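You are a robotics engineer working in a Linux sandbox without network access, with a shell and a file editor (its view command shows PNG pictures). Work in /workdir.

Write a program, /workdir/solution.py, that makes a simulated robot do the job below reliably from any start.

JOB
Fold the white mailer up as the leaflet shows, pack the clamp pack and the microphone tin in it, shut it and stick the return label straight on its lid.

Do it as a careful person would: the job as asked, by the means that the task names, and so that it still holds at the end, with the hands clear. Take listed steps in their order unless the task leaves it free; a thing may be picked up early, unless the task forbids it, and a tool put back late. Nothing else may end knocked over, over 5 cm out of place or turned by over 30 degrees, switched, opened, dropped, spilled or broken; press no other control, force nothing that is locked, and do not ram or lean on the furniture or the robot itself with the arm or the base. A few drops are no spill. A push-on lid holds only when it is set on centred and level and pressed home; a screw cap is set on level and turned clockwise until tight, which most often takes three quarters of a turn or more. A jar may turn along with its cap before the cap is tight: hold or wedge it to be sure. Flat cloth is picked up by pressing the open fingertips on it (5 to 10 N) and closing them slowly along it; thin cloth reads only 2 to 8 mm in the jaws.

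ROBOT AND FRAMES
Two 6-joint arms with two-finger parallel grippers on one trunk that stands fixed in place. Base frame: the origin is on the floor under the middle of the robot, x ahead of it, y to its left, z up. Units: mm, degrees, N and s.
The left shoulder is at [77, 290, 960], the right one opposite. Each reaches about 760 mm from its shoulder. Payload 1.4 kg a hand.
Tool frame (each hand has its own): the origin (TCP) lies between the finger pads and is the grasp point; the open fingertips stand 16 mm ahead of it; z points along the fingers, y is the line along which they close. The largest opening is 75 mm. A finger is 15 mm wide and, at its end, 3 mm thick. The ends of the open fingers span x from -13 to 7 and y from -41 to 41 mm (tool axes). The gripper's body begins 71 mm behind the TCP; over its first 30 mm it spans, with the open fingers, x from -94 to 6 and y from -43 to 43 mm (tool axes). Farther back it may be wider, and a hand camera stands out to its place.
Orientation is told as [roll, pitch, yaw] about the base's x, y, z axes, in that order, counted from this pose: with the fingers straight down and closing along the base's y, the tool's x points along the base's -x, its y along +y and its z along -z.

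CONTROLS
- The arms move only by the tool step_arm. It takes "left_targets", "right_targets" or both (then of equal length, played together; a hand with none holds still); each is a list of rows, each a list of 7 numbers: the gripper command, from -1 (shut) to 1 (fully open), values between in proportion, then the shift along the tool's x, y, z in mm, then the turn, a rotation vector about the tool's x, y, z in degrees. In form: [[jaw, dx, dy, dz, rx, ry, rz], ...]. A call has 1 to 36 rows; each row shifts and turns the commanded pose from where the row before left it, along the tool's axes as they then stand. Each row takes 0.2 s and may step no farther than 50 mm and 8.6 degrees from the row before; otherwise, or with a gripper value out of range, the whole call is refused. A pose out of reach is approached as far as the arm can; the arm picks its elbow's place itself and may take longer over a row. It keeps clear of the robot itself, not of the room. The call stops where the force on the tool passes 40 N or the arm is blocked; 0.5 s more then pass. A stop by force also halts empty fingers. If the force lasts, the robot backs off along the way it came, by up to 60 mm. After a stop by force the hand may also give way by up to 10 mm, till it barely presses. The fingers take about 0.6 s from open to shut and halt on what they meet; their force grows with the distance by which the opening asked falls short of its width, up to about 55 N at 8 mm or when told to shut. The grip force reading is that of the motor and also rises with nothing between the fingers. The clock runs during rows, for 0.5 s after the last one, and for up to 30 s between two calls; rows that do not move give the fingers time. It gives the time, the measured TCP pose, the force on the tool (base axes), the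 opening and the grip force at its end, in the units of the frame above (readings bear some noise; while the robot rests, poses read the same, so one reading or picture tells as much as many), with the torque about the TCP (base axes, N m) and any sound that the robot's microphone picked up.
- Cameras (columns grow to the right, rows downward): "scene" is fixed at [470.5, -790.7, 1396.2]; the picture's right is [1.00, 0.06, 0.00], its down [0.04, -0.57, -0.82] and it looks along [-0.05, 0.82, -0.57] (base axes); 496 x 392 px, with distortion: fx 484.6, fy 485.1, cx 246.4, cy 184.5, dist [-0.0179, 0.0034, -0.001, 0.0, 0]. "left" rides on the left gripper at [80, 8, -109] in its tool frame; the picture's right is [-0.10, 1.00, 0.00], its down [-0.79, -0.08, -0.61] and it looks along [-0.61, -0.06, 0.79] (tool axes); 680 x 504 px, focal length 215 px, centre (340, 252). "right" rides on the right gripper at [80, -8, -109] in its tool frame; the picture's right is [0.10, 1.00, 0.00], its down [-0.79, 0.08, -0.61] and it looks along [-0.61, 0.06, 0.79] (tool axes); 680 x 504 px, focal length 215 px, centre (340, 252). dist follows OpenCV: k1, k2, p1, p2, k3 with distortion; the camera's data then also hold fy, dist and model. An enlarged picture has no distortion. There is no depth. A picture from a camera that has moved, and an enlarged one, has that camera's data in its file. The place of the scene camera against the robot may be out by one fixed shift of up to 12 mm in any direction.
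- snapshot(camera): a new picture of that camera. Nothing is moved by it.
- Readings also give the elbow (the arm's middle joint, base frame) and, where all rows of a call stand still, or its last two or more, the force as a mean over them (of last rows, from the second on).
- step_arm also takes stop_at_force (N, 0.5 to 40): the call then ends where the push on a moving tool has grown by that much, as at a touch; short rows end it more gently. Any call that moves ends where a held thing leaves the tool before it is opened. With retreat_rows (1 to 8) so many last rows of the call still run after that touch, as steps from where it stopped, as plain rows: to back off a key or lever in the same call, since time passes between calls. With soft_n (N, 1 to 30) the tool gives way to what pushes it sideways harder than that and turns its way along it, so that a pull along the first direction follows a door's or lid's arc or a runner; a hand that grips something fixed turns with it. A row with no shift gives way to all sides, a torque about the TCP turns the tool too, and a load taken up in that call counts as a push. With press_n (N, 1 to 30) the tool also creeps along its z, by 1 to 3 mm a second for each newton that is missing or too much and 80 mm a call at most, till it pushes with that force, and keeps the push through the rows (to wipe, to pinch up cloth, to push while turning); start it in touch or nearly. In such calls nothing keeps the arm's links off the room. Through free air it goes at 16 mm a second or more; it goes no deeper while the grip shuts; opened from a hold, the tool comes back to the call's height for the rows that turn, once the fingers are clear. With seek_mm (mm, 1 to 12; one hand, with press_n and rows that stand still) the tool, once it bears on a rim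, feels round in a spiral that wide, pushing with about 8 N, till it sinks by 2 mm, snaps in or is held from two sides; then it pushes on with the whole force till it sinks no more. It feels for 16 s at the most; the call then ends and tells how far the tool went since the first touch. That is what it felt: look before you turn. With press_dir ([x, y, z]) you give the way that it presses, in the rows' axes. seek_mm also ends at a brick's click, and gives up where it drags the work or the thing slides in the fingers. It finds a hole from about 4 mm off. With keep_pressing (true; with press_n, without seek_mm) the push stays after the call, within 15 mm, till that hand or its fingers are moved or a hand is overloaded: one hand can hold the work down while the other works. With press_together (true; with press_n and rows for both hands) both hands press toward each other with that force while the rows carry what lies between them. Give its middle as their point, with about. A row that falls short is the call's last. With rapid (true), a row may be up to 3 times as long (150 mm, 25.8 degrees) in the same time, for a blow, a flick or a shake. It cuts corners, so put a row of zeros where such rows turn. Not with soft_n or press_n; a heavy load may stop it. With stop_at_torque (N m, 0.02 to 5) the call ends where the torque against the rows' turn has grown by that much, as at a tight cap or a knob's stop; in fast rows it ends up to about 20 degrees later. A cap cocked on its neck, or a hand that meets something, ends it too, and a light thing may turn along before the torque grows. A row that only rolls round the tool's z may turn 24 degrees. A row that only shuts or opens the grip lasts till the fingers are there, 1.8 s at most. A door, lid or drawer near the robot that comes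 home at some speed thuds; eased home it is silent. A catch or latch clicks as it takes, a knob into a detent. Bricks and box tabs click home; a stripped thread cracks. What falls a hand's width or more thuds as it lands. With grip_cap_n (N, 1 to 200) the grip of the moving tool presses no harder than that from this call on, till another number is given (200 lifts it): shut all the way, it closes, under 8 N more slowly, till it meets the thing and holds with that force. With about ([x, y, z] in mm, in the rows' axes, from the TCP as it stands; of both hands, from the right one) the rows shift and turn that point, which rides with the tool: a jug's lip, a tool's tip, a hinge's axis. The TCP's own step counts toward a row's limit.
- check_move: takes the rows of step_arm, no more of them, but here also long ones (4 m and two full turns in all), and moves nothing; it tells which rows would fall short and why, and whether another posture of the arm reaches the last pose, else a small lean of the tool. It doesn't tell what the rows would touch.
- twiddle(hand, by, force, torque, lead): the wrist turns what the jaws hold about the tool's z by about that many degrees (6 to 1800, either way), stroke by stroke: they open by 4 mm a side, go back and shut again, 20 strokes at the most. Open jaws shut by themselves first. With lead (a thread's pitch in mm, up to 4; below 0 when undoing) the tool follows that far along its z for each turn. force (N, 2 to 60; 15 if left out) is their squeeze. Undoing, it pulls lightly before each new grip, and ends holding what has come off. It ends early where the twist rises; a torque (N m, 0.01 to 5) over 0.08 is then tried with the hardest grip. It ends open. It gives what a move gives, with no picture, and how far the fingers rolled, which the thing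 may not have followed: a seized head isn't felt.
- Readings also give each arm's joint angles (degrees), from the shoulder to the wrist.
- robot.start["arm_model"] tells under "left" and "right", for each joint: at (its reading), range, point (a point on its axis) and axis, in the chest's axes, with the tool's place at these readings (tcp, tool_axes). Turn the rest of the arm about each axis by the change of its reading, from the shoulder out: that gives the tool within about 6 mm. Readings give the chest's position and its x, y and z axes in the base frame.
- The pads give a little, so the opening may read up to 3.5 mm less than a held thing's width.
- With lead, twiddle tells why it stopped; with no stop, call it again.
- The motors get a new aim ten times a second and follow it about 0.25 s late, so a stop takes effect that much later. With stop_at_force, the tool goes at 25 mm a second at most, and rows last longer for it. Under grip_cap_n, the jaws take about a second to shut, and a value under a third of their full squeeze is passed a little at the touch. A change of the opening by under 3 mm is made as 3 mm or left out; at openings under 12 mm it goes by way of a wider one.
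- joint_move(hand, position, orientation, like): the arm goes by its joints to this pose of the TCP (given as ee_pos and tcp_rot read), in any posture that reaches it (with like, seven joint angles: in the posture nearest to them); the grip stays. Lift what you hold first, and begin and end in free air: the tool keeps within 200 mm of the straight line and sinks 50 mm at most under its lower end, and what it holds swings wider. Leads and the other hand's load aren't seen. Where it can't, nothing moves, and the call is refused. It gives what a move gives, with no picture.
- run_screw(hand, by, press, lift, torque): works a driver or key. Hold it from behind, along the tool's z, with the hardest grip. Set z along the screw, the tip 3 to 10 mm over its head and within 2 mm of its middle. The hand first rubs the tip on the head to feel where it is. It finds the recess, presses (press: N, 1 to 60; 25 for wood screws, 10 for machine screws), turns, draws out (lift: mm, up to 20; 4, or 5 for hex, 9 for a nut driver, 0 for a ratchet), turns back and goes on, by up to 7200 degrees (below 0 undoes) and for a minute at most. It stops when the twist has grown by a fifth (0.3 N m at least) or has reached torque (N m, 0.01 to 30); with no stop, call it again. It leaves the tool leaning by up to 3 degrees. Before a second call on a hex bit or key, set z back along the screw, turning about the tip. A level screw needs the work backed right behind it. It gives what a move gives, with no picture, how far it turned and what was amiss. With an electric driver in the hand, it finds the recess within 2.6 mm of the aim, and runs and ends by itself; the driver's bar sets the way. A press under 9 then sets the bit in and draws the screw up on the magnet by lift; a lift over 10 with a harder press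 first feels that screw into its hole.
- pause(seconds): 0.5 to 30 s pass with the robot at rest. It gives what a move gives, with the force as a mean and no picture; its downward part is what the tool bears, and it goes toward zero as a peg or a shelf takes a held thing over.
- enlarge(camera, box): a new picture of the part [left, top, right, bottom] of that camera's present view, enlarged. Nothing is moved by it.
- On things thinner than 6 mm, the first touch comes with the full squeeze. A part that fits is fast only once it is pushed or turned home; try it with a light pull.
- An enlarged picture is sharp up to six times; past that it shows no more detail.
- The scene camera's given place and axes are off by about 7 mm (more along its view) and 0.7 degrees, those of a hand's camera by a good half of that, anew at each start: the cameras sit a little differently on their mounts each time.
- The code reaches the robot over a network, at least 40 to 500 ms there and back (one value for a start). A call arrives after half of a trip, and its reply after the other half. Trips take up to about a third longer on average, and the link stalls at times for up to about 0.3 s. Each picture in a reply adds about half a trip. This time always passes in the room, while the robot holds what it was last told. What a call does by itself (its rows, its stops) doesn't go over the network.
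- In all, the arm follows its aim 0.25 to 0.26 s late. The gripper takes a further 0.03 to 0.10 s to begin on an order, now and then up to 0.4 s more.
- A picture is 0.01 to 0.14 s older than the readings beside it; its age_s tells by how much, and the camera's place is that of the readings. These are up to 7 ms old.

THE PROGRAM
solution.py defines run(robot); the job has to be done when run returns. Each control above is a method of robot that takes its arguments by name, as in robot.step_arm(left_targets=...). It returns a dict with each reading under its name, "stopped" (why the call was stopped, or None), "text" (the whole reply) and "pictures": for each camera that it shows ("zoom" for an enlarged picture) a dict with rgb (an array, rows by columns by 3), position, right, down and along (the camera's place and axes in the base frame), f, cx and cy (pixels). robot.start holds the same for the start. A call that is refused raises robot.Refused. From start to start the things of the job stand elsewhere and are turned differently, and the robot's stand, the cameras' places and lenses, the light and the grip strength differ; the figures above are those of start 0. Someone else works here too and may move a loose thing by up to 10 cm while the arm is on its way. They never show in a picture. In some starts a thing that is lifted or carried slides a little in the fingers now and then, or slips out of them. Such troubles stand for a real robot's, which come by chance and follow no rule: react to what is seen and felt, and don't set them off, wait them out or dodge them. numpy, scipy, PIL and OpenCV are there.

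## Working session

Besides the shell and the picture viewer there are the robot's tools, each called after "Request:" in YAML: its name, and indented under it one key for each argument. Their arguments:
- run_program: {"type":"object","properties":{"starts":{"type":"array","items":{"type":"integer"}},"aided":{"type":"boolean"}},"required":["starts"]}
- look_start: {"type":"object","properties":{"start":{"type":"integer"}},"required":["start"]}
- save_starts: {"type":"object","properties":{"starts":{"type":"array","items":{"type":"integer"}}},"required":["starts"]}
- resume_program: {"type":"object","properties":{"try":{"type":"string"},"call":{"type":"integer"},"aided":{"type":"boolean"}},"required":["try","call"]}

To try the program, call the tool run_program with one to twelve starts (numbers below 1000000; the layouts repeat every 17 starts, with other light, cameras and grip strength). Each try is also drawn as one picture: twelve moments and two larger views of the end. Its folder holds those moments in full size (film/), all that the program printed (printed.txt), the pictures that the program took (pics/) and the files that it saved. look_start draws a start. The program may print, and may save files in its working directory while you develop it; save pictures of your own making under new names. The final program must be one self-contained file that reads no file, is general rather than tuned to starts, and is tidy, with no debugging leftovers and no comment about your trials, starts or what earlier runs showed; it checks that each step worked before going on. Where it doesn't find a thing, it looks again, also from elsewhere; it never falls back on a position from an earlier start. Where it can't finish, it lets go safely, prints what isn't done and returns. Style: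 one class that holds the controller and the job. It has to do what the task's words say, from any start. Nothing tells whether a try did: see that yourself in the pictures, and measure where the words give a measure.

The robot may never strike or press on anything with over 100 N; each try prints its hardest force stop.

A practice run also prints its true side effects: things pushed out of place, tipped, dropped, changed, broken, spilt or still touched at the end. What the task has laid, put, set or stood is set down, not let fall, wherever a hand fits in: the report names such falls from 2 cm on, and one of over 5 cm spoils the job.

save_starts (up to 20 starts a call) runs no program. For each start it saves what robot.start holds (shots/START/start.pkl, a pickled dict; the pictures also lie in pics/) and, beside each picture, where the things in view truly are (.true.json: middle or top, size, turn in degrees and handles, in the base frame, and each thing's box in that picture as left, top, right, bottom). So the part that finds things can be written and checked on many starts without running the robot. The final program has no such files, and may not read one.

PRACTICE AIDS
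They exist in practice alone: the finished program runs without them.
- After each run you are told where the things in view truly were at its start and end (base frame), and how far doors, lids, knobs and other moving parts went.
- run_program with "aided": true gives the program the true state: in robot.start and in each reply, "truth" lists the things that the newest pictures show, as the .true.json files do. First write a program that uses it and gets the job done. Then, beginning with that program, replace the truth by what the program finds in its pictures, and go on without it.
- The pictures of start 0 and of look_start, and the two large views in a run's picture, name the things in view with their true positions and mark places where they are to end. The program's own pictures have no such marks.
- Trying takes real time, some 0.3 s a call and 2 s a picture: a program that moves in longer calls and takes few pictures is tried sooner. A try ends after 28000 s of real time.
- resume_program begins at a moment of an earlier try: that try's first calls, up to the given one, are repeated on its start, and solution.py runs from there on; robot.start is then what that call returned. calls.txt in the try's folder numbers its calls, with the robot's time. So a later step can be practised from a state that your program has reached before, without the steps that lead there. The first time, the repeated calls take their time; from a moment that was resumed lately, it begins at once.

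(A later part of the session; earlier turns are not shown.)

```bash
cd /workdir && ls && cat dev/core.py
```

```text
dev
dry.py
hist.py
jd.py
mk.py
out.sh
pics
runs
shots
show.py
solution.py
start0
tmp
import numpy as np
import cv2
from scipy.optimize import least_squares
from scipy.spatial.transform import Rotation

HANDS = ('left', 'right')
SIDE = {'left': 1, 'right': -1}
JOINTS = [0, 1, 3, 4, 5, 6]
DOWN = np.diag([-1.0, 1.0, -1.0])
TIP = np.array([1.0, 0.0, 16.0])
STIFFNESS = np.array([80.0, 80.0, 80.0, 10.0, 10.0, 10.0])
TABLE = 740.0
CARD = 3.0
OPEN = 75.0
HALF_OUTLINE = [(260.3, 0), (260.3, 46), (258.8, 53.5), (254, 61.2), (246.5, 66.1), (239, 67.6), (210, 67.6), (209.5, 73.1),
                (202.5, 73.2), (185.5, 120.4), (154.2, 120.4), (141.4, 112.6), (130.8, 104.6), (122.1, 96.1), (116, 87.3),
                (113, 80.2), (107, 81.3), (105.6, 102.7), (91.3, 127.6), (59.2, 127.7), (55, 123.6), (53.3, 123.6), (53.3, 141.4),
                (49.1, 141.8), (45.9, 202.5), (10.3, 202.5), (7.8, 205.6), (-7.8, 205.6), (-10.3, 202.5), (-45.9, 202.5),
                (-49.1, 141.8), (-53.3, 141.4), (-53.3, 123.6), (-55, 123.6), (-59.2, 127.7), (-91.3, 127.6), (-105.6, 102.7),
                (-107, 81.3), (-109, 80.8), (-109, 11), (-103.4, 9.4), (-99.4, 5.4), (-98, 0)]
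OUTLINE = np.array(HALF_OUTLINE + [(u, -v) for u, v in HALF_OUTLINE[-2:0:-1]])

UP = np.array([0.0, 0.0, 1.0])

# The panels of the blank, lying flat: u runs from the front wall to the lid and v to the left.
# name: (the panel that it hangs on, a point of its crease, the way it extends from there, its outline)
PANELS = {
    'base': (None, (0, 0), (0, 0), [(51.4, 83.3), (-51.4, 83.3), (-51.4, -83.3), (51.4, -83.3)]),
    'front': ('base', (-51.4, 0), (-1, 0), [(-51.4, 80.8), (-109, 80.8), (-109, -80.8), (-51.4, -80.8)]),
    'back': ('base', (51.4, 0), (1, 0), [(108.6, 80.8), (51.4, 80.8), (51.4, -80.8), (108.6, -80.8)]),
    'lid': ('back', (108.6, 0), (1, 0), [(208.5, 73.1), (108.6, 73.1), (108.6, -73.1), (208.5, -73.1)]),
    'flap': ('lid', (208.5, 0), (1, 0), [(260.3, 46), (254, 61.2), (239, 67.6), (208.5, 67.6), (208.5, -67.6), (239, -67.6),
                                         (254, -61.2), (260.3, -46)])}
for hand, side in SIDE.items():
    for name, parent, crease, outline in (
            ('front ear', 'front', 80, [(-55, 80), (-55, 124), (-59.2, 127.7), (-91.3, 127.6), (-105.6, 102.7), (-107, 80)]),
            ('back ear', 'back', 80, [(107, 80), (105.6, 102.7), (91.3, 127.6), (59.2, 127.7), (55, 124), (55, 80)]),
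            ('outer', 'base', 83.3, [(53.3, 83.3), (53.3, 140.3), (-53.3, 140.3), (-53.3, 83.3)]),
            ('top', hand + ' outer', 140.3, [(49.1, 140.3), (49.1, 147.1), (-49.1, 147.1), (-49.1, 140.3)]),
            ('inner', hand + ' top', 147.1, [(49, 147.1), (45.9, 202.5), (-45.9, 202.5), (-49, 147.1)]),
            ('wing', 'lid', 71.7, [(203, 71.7), (185.5, 120.4), (154.2, 120.4), (130.8, 104.6), (116, 87.3), (110, 71.7)])):
        PANELS[hand + ' ' + name] = (parent, (0, side * crease), (0, side), [(u, side * v) for u, v in outline][::side])


def turn(x=0.0, y=0.0, z=0.0):
    """The rotation matrix of a rotation vector in degrees."""
    return Rotation.from_rotvec([x, y, z], degrees=True).as_matrix()


def turn_of(R):
    """The rotation vector, in degrees, of a rotation matrix."""
    return Rotation.from_matrix(R).as_rotvec(degrees=True)


def unit(v):
    return np.asarray(v, float) / np.linalg.norm(v)


class MailerJob:
    def __init__(self, robot):
        self.robot = robot
        self.state = robot.start
        self.arm = {h: self.read_arm(h) for h in HANDS}
        self.offset = {h: np.zeros(6) for h in HANDS}
        self.command = {h: self.reading(h) for h in HANDS}
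        self.goal = {h: self.full(self.tip(h)) for h in HANDS}
        self.jaw = {h: self.state[h + '_grip_width'] for h in HANDS}
        self.mount = {}
        for h in HANDS:
            p, R = self.reading(h)
            cp, cR = self.given_camera(self.state['pictures'][h])
            self.mount[h] = (R.T @ (cp - p), R.T @ cR)
        self.box_p, self.box_R = np.zeros(3), np.eye(3)

    # ---------------------------------------------------------------- kinematics

    def read_arm(self, hand):
        model = self.state['arm_model'][hand]
        chest = np.array(self.state['chest position'])
        axis = np.array([unit(a) for a in np.array(model['axis'])[JOINTS]])
        low, high = np.array(model['range'])[JOINTS].T
        return dict(at=np.array(model['at'])[JOINTS], low=low, high=high, axis=axis,
                    point=np.array(model['point'])[JOINTS] + chest,
                    cross=np.array([np.cross(np.eye(3), a) for a in axis]), tcp=np.array(model['tcp']) + chest,
                    tool=Rotation.from_matrix(np.array(model['tool_axes']).T).as_matrix())

    def chain(self, hand, q):
        """The TCP's pose and the joints' points and axes at these joint angles."""
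        arm = self.arm[hand]
        R, t = np.eye(3), np.zeros(3)
        points, axes = [], []
        for K, a, p, d in zip(arm['cross'], arm['axis'], arm['point'], np.radians(q - arm['at'])):
            points.append(R @ p + t)
            axes.append(R @ a)
            M = np.eye(3) + np.sin(d) * K + (1 - np.cos(d)) * K @ K
            t = t + R @ (p - M @ p)
            R = R @ M
        return R @ arm['tcp'] + t, R @ arm['tool'], np.array(points), np.array(axes)

    def solve(self, hand, p, R, q):
        """Joint angles near q for a TCP pose, and by how many mm the pose is missed."""
        arm = self.arm[hand]
        for _ in range(60):
            pq, Rq, points, axes = self.chain(hand, q)
            e = np.r_[p - pq, 150 * np.radians(turn_of(R @ Rq.T))]
            miss = np.linalg.norm(e)
            if miss < 0.05:
                break
            J = np.hstack([np.cross(axes, pq - points), 150 * axes]).T
            dq = np.degrees(J.T @ np.linalg.solve(J @ J.T + (20 + miss) * np.eye(6), e))
            new = np.clip(q + dq * min(1, 25 / np.abs(dq).max()), arm['low'], arm['high'])
            if np.abs(new - q).max() < 0.005:
                break
            q = new
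        return q, miss

    def margin(self, hand, q):
        return min((q - self.arm[hand]['low']).min(), (self.arm[hand]['high'] - q).min())

    def joints(self, hand):
        return np.array(self.state[hand + '_joint angles'])[JOINTS]

    def reading(self, hand):
        R = Rotation.from_euler('xyz', self.state[hand + '_tcp_rot'], degrees=True).as_matrix() @ DOWN
        return np.array(self.state[hand + '_ee_pos']), R

    def corrected(self, hand, p, R, q, offset):
        """The true TCP pose that belongs to a pose and joint angles as they are read."""
        p0, R0 = self.chain(hand, q)[:2]
        p1, R1 = self.chain(hand, q + offset)[:2]
        return p + p1 - p0, R1 @ R0.T @ R

    def tip(self, hand):
        """The true pose of the point between the fingertips."""
        p, R = self.corrected(hand, *self.reading(hand), self.joints(hand), self.offset[hand])
        return p + R @ TIP, R

    # ---------------------------------------------------------------- motion

    def track(self, hand, poses, step, swing):
        """The TCP commands, row by row, that take the fingertips through these true poses, or None.

        A pose is a place and an orientation; the force and torque that the tips are to exert and the opening may follow.
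        """
        p0, R0, W0 = self.goal[hand]
        jaw0 = self.jaw[hand]
        q = self.joints(hand) + self.offset[hand]
        out = []
        for pose in poses:
            p1, R1, W1 = self.full(pose)
            jaw1 = pose[3] if len(pose) > 3 else jaw0
            w = turn_of(R0.T @ R1)
            rows = np.linalg.norm(w) / swing + np.linalg.norm(W1 - W0) / 5
            n = max(1, int(np.ceil(max(rows, np.linalg.norm(p1 - p0) / step))))
            for s in np.arange(1, n + 1) / n:
                p, R, W = p0 + s * (p1 - p0), R0 @ turn(*(s * w)), W0 + s * (W1 - W0)
                q, miss = self.solve(hand, p - R @ TIP, R, q)
                points, axes = self.chain(hand, q)[2:]
                torques = np.cross(axes, (p - points) / 1000) @ W[:3] + axes @ W[3:]
                aim = q - self.offset[hand] + np.degrees(torques / STIFFNESS)
                if miss > 1.0 or self.margin(hand, aim) < 1.0:
                    return None
                out.append((*self.chain(hand, aim)[:2], jaw0 + s * (jaw1 - jaw0)))
            p0, R0, W0, jaw0 = p1, R1, W1, jaw1
        return out

    @staticmethod
    def full(pose):
        load = pose[2] if len(pose) > 2 else []
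        return np.array(pose[0], float), pose[1], np.r_[load, np.zeros(6 - len(load))]

    def move(self, left=None, right=None, jaw=None, step=30.0, swing=7.0, rest=0, **options):
        """Take the fingertips of one hand or both through lists of true poses."""
        paths = {h: poses for h, poses in zip(HANDS, (left, right)) if poses is not None}
        self.jaw.update(jaw or {})
        tracks = {h: self.track(h, poses, step, swing) for h, poses in paths.items()}
        if any(t is None for t in tracks.values()):
            raise RuntimeError('a pose is out of reach')
        n = max(len(t) for t in tracks.values()) + rest
        rows = {}
        for h, track in tracks.items():
            p0, R0 = self.command[h]
            rows[h] = []
            for p, R, self.jaw[h] in track + [track[-1] if track else (p0, R0, self.jaw[h])] * (n - len(track)):
                row = np.r_[np.clip(self.jaw[h] / 37.5 - 1, -1, 1), R0.T @ (p - p0), turn_of(R0.T @ R)]
                rows[h].append([round(float(x), 5) for x in row])
                p0, R0 = p, R
            self.command[h] = (p0, R0)
            if paths[h]:
                self.goal[h] = self.full(paths[h][-1])
        for k in range(0, n, 36):
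            self.state = self.robot.step_arm(**{h + '_targets': r[k:k + 36] for h, r in rows.items()}, **options)
            if self.state['stopped'] or 'out of reach' in self.state['text']:
                for h in HANDS if self.state['stopped'] else rows:
                    self.command[h], self.goal[h] = self.reading(h), self.full(self.tip(h))
                return self.state['stopped'] or 'out of reach'
        return None

    def go(self, hand, *poses, jaw=None, **options):
        return self.move(**{hand: list(poses)}, jaw=None if jaw is None else {hand: jaw}, **options)

    def settle(self, hand, p, R, within=1.0, tries=3):
        """Bring the fingertips to a pose in free air, making up for the joints' friction."""
        for _ in range(tries):
            error = p - self.tip(hand)[0]
            if np.linalg.norm(error) < within:
                break
            self.go(hand, (self.goal[hand][0] + error, R), rest=1)

    def touch(self, hand, p, R, load):
        """The end of a path that comes gently onto a surface at p and then leans on it with this load."""
        load = self.full((p, R, load))[2]
        way = unit(load[:3])
        return ([(p - d * way, R) for d in (14, 9, 5, 2)] + [(p, R, load * 3 / np.linalg.norm(load[:3]))] * 3
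                + [(p, R, load)])

    def force(self, hand):
        return np.array(self.state[hand + '_ft_force'])

    def at(self, u, v, z):
        """The place in the room of a point in the mailer's frame, z above the table."""
        return self.box_p + self.box_R @ np.array([u, v, z], float)

    def local(self, p):
        return self.box_R.T @ (p - self.box_p)

    # ---------------------------------------------------------------- cameras

    @staticmethod
    def given_camera(picture):
        axes = np.c_[picture['right'], picture['down'], picture['along']]
        return np.array(picture['position']), Rotation.from_matrix(axes).as_matrix()

    def camera(self, hand):
        p, R = self.tip(hand)
        return p + R @ (self.mount[hand][0] - TIP), R @ self.mount[hand][1]

    def look(self, camera, box=None):
        """A new picture, with the camera's pose as well as it is known."""
        if box is None:
            reply = self.robot.snapshot(camera=camera)
        else:
            reply = self.robot.enlarge(camera=camera, box=[int(round(b)) for b in box])
        picture = dict(next(iter(reply['pictures'].values())))
        picture['p'], picture['R'] = self.given_camera(picture)
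        if camera != 'scene':
            picture['p'], picture['R'] = self.camera(camera)
        self.on_look(camera, picture, reply)
        return picture

    @staticmethod
    def project(picture, points):
        X = (np.asarray(points, float) - picture['p']) @ picture['R']
        return np.array([picture['cx'], picture['cy']]) + picture['f'] * X[..., :2] / np.maximum(X[..., 2:], 1.0)

    @staticmethod
    def sample(image, uv):
        uv = (uv - 0.5).astype(np.float32)
        return cv2.remap(image, uv[..., 0], uv[..., 1], cv2.INTER_LINEAR, borderMode=cv2.BORDER_CONSTANT,
                         borderValue=(np.nan,) * 4)

    @staticmethod
    def rim_points(outline, step=6.0):
        """Points along a closed outline, with their outward normals."""
        points, normals = [], []
        for a, b in zip(outline, np.roll(outline, -1, 0)):
            length = np.linalg.norm(b - a)
            if length >= 7:
                t = (b - a) / length
                n = max(1, int((length - 4) / step))
                for s in (np.arange(n) + 0.5) / n * (length - 4) + 2:
                    points.append(a + t * s)
                    normals.append([t[1], -t[0]])
        return np.array(points), np.array(normals)

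    def fit_blank(self, picture, reaches=(30, 20, 12, 6, 4, 3, 3)):
        """The pose of the flat blank in the camera's axes, from its outline, and the number of points that fit."""
        R, t = picture['R'].T @ self.box_R, picture['R'].T @ (self.box_p - picture['p'])
        rgb = cv2.GaussianBlur(picture['rgb'].astype(np.float32), (0, 0), 0.7)
        rim, normal = self.rim_points(OUTLINE)
        outward = np.c_[normal, np.zeros(len(rim))]
        f, centre = picture['f'], np.array([picture['cx'], picture['cy']])

        def pixel(X):
            return centre + f * X[:, :2] / np.maximum(X[:, 2:], 1.0)

        for reach in reaches:
            facing = (((-R.T @ t)[:2] - rim) * normal).sum(1) > 0
            P = np.c_[rim, np.where(facing, 0.0, CARD)]
            X = P @ R.T + t
            uv = pixel(X)
            n = (pixel(X + np.cross([0, 0, 1], outward) @ R.T) - uv) @ np.array([[0, -1], [1, 0]])
            n *= (np.sign(((pixel(X + outward @ R.T) - uv) * n).sum(1)) / (np.linalg.norm(n, axis=1) + 1e-9))[:, None]
            s = np.arange(-reach - 3, reach + 3.01, 0.5)
            strip = self.sample(rgb, uv[:, None] + s[None, :, None] * n[:, None])
            red, blue = strip[..., 0], strip[..., 2]
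            fall = np.nan_to_num(blue[:, 4:-8] - blue[:, 8:-4])
            inside, outside = blue[:, :-12], blue[:, 12:]
            valid = (outside < 0.5 * inside) & (outside < 0.62 * red[:, 12:]) & (inside > 0.55 * red[:, :-12]) & (inside > 50)
            k = (fall * valid * np.exp(-0.5 * (s[6:-6] / reach) ** 2)).argmax(1)
            i = np.arange(len(k))
            good = (fall[i, k] * valid[i, k] > 15) & (X[:, 2] > 20) & (k > 0) & (k < fall.shape[1] - 1)
            if good.sum() < 20:
                return R, t, 0
            k = np.clip(k, 1, fall.shape[1] - 2)
            a, b, c = fall[i, k - 1], fall[i, k], fall[i, k + 1]
            shift = s[6:-6][k] + 0.5 * np.clip(0.5 * (a - c) / np.minimum(a - 2 * b + c, -1e-3), -1, 1)
            seen, n, P = (uv + n * shift[:, None])[good], n[good], P[good]
            for _ in range(6):
                X = P @ R.T + t
                r = ((seen - pixel(X)) * n).sum(1)
                g = f * np.c_[n / X[:, 2:], -(n * X[:, :2]).sum(1) / X[:, 2] ** 2]
                J = np.c_[np.cross(X, g), g]
                w = 1 / (1 + (r / max(0.5, reach / 6)) ** 2)
                dx = np.linalg.solve(J.T @ (J * w[:, None]) + np.diag([1e3] * 3 + [1e-2] * 3), J.T @ (w * r))
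                M = Rotation.from_rotvec(dx[:3]).as_matrix()
                R, t = M @ R, M @ t + dx[3:]
        return R, t, int((np.abs(r) < 1).sum())

    # ---------------------------------------------------------------- calibration

    def stance(self, hand, p, lean=0.0, side=0.0, roll=0.0):
        """An orientation whose fingers lean away from the shoulder by `lean` and point to the left by `side`."""
        away = p - self.arm[hand]['point'][0]
        return turn(z=np.degrees(np.arctan2(away[1], away[0]))) @ turn(side, -lean) @ turn(z=roll) @ DOWN

    def park(self, hand):
        return np.array([250.0, 330.0 * SIDE[hand], 985.0]), DOWN

    def calibrate(self):
        """Find the joints' offsets, the hand cameras' places and the blank's pose from views of the blank."""
        views = []
        for h in HANDS:
            s = SIDE[h]
            for u, v, z, lean, side, roll in ((-20, 90, 130, 5, 0, 20), (10, 20, 120, 25, -15, -70), (0, 40, 90, 15, 20, -85),
                                              (0, 90, 100, 0, 0, 0), (30, 30, 130, 30, 0, 10), (30, 20, 90, 20, -15, 75),
                                              (20, 70, 110, 10, 15, 85), (0, 20, 80, 15, 0, 30)):
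                p = self.box_p + [u, s * v, z]
                for more in (0, 8, 16):
                    R = self.stance(h, p, lean + more, s * side, s * roll)
                    if self.track(h, [(p, R)], 30, 7):
                        break
                else:
                    continue
                self.go(h, (p, R), jaw=0, rest=1)
                R_seen, t_seen, n = self.fit_blank(self.look(h))
                if n > 60:
                    views.append((h, *self.reading(h), self.joints(h), R_seen, t_seen))
            self.go(h, self.park(h), step=40)
        mount, box_p, box_R = dict(self.mount), self.box_p, self.box_R

        def apply(x):
            for h, y in zip(HANDS, (x[:12], x[12:24])):
                self.offset[h] = y[:6] + [0, 0, 0.7, -1.6, 0, 0]
                self.mount[h] = (mount[h][0] + y[6:9], turn(*y[9:]) @ mount[h][1])
            self.box_p, self.box_R = box_p + [x[24], x[25], 0], turn(z=x[26]) @ box_R

        def errors(x):
            apply(x)
            out = [x * np.r_[np.tile([1.5] * 3 + [0.6] * 3 + [0.2] * 3 + [1.5] * 3, 2), 0.02, 0.02, 0.05]]
            for h, p, R, q, R_seen, t_seen in views:
                p, R = self.corrected(h, p, R, q, self.offset[h])
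                cp, cR = p + R @ self.mount[h][0], R @ self.mount[h][1]
                M = self.box_R @ R_seen.T @ cR.T
                out.append(np.r_[self.box_p + M @ (p - cp - cR @ t_seen) - p, 3 * turn_of(M)])
            return np.concatenate(out)

        fit = least_squares(errors, np.zeros(27), loss='soft_l1', f_scale=2.0)
        apply(fit.x)
        print('calibrated on %d views to %.1f mm' % (len(views), np.std(fit.fun[27:])), fit.x)

    def facing(self, fingers, camera):
        """The orientation with the fingers along one direction and the camera toward another (mailer's axes)."""
        z = unit(fingers)
        x = unit(camera - (camera @ z) * z)
        return self.box_R @ np.c_[x, np.cross(z, x), z]

    def refit_blank(self, picture):
        R, t, n = self.fit_blank(picture)
        if n < 50:
            return False
        R, p = picture['R'] @ R, picture['p'] + picture['R'] @ t
        self.box_p, self.box_R = np.r_[p[:2], TABLE], turn(z=np.degrees(np.arctan2(R[1, 0], R[0, 0])))
        return True

    def leaning(self, toward, lean, roll):
        """The hand leans toward a bearing in the mailer's frame; with no roll its camera is on top."""
        return self.box_R @ turn(z=toward) @ turn(y=lean) @ turn(z=roll) @ DOWN
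```

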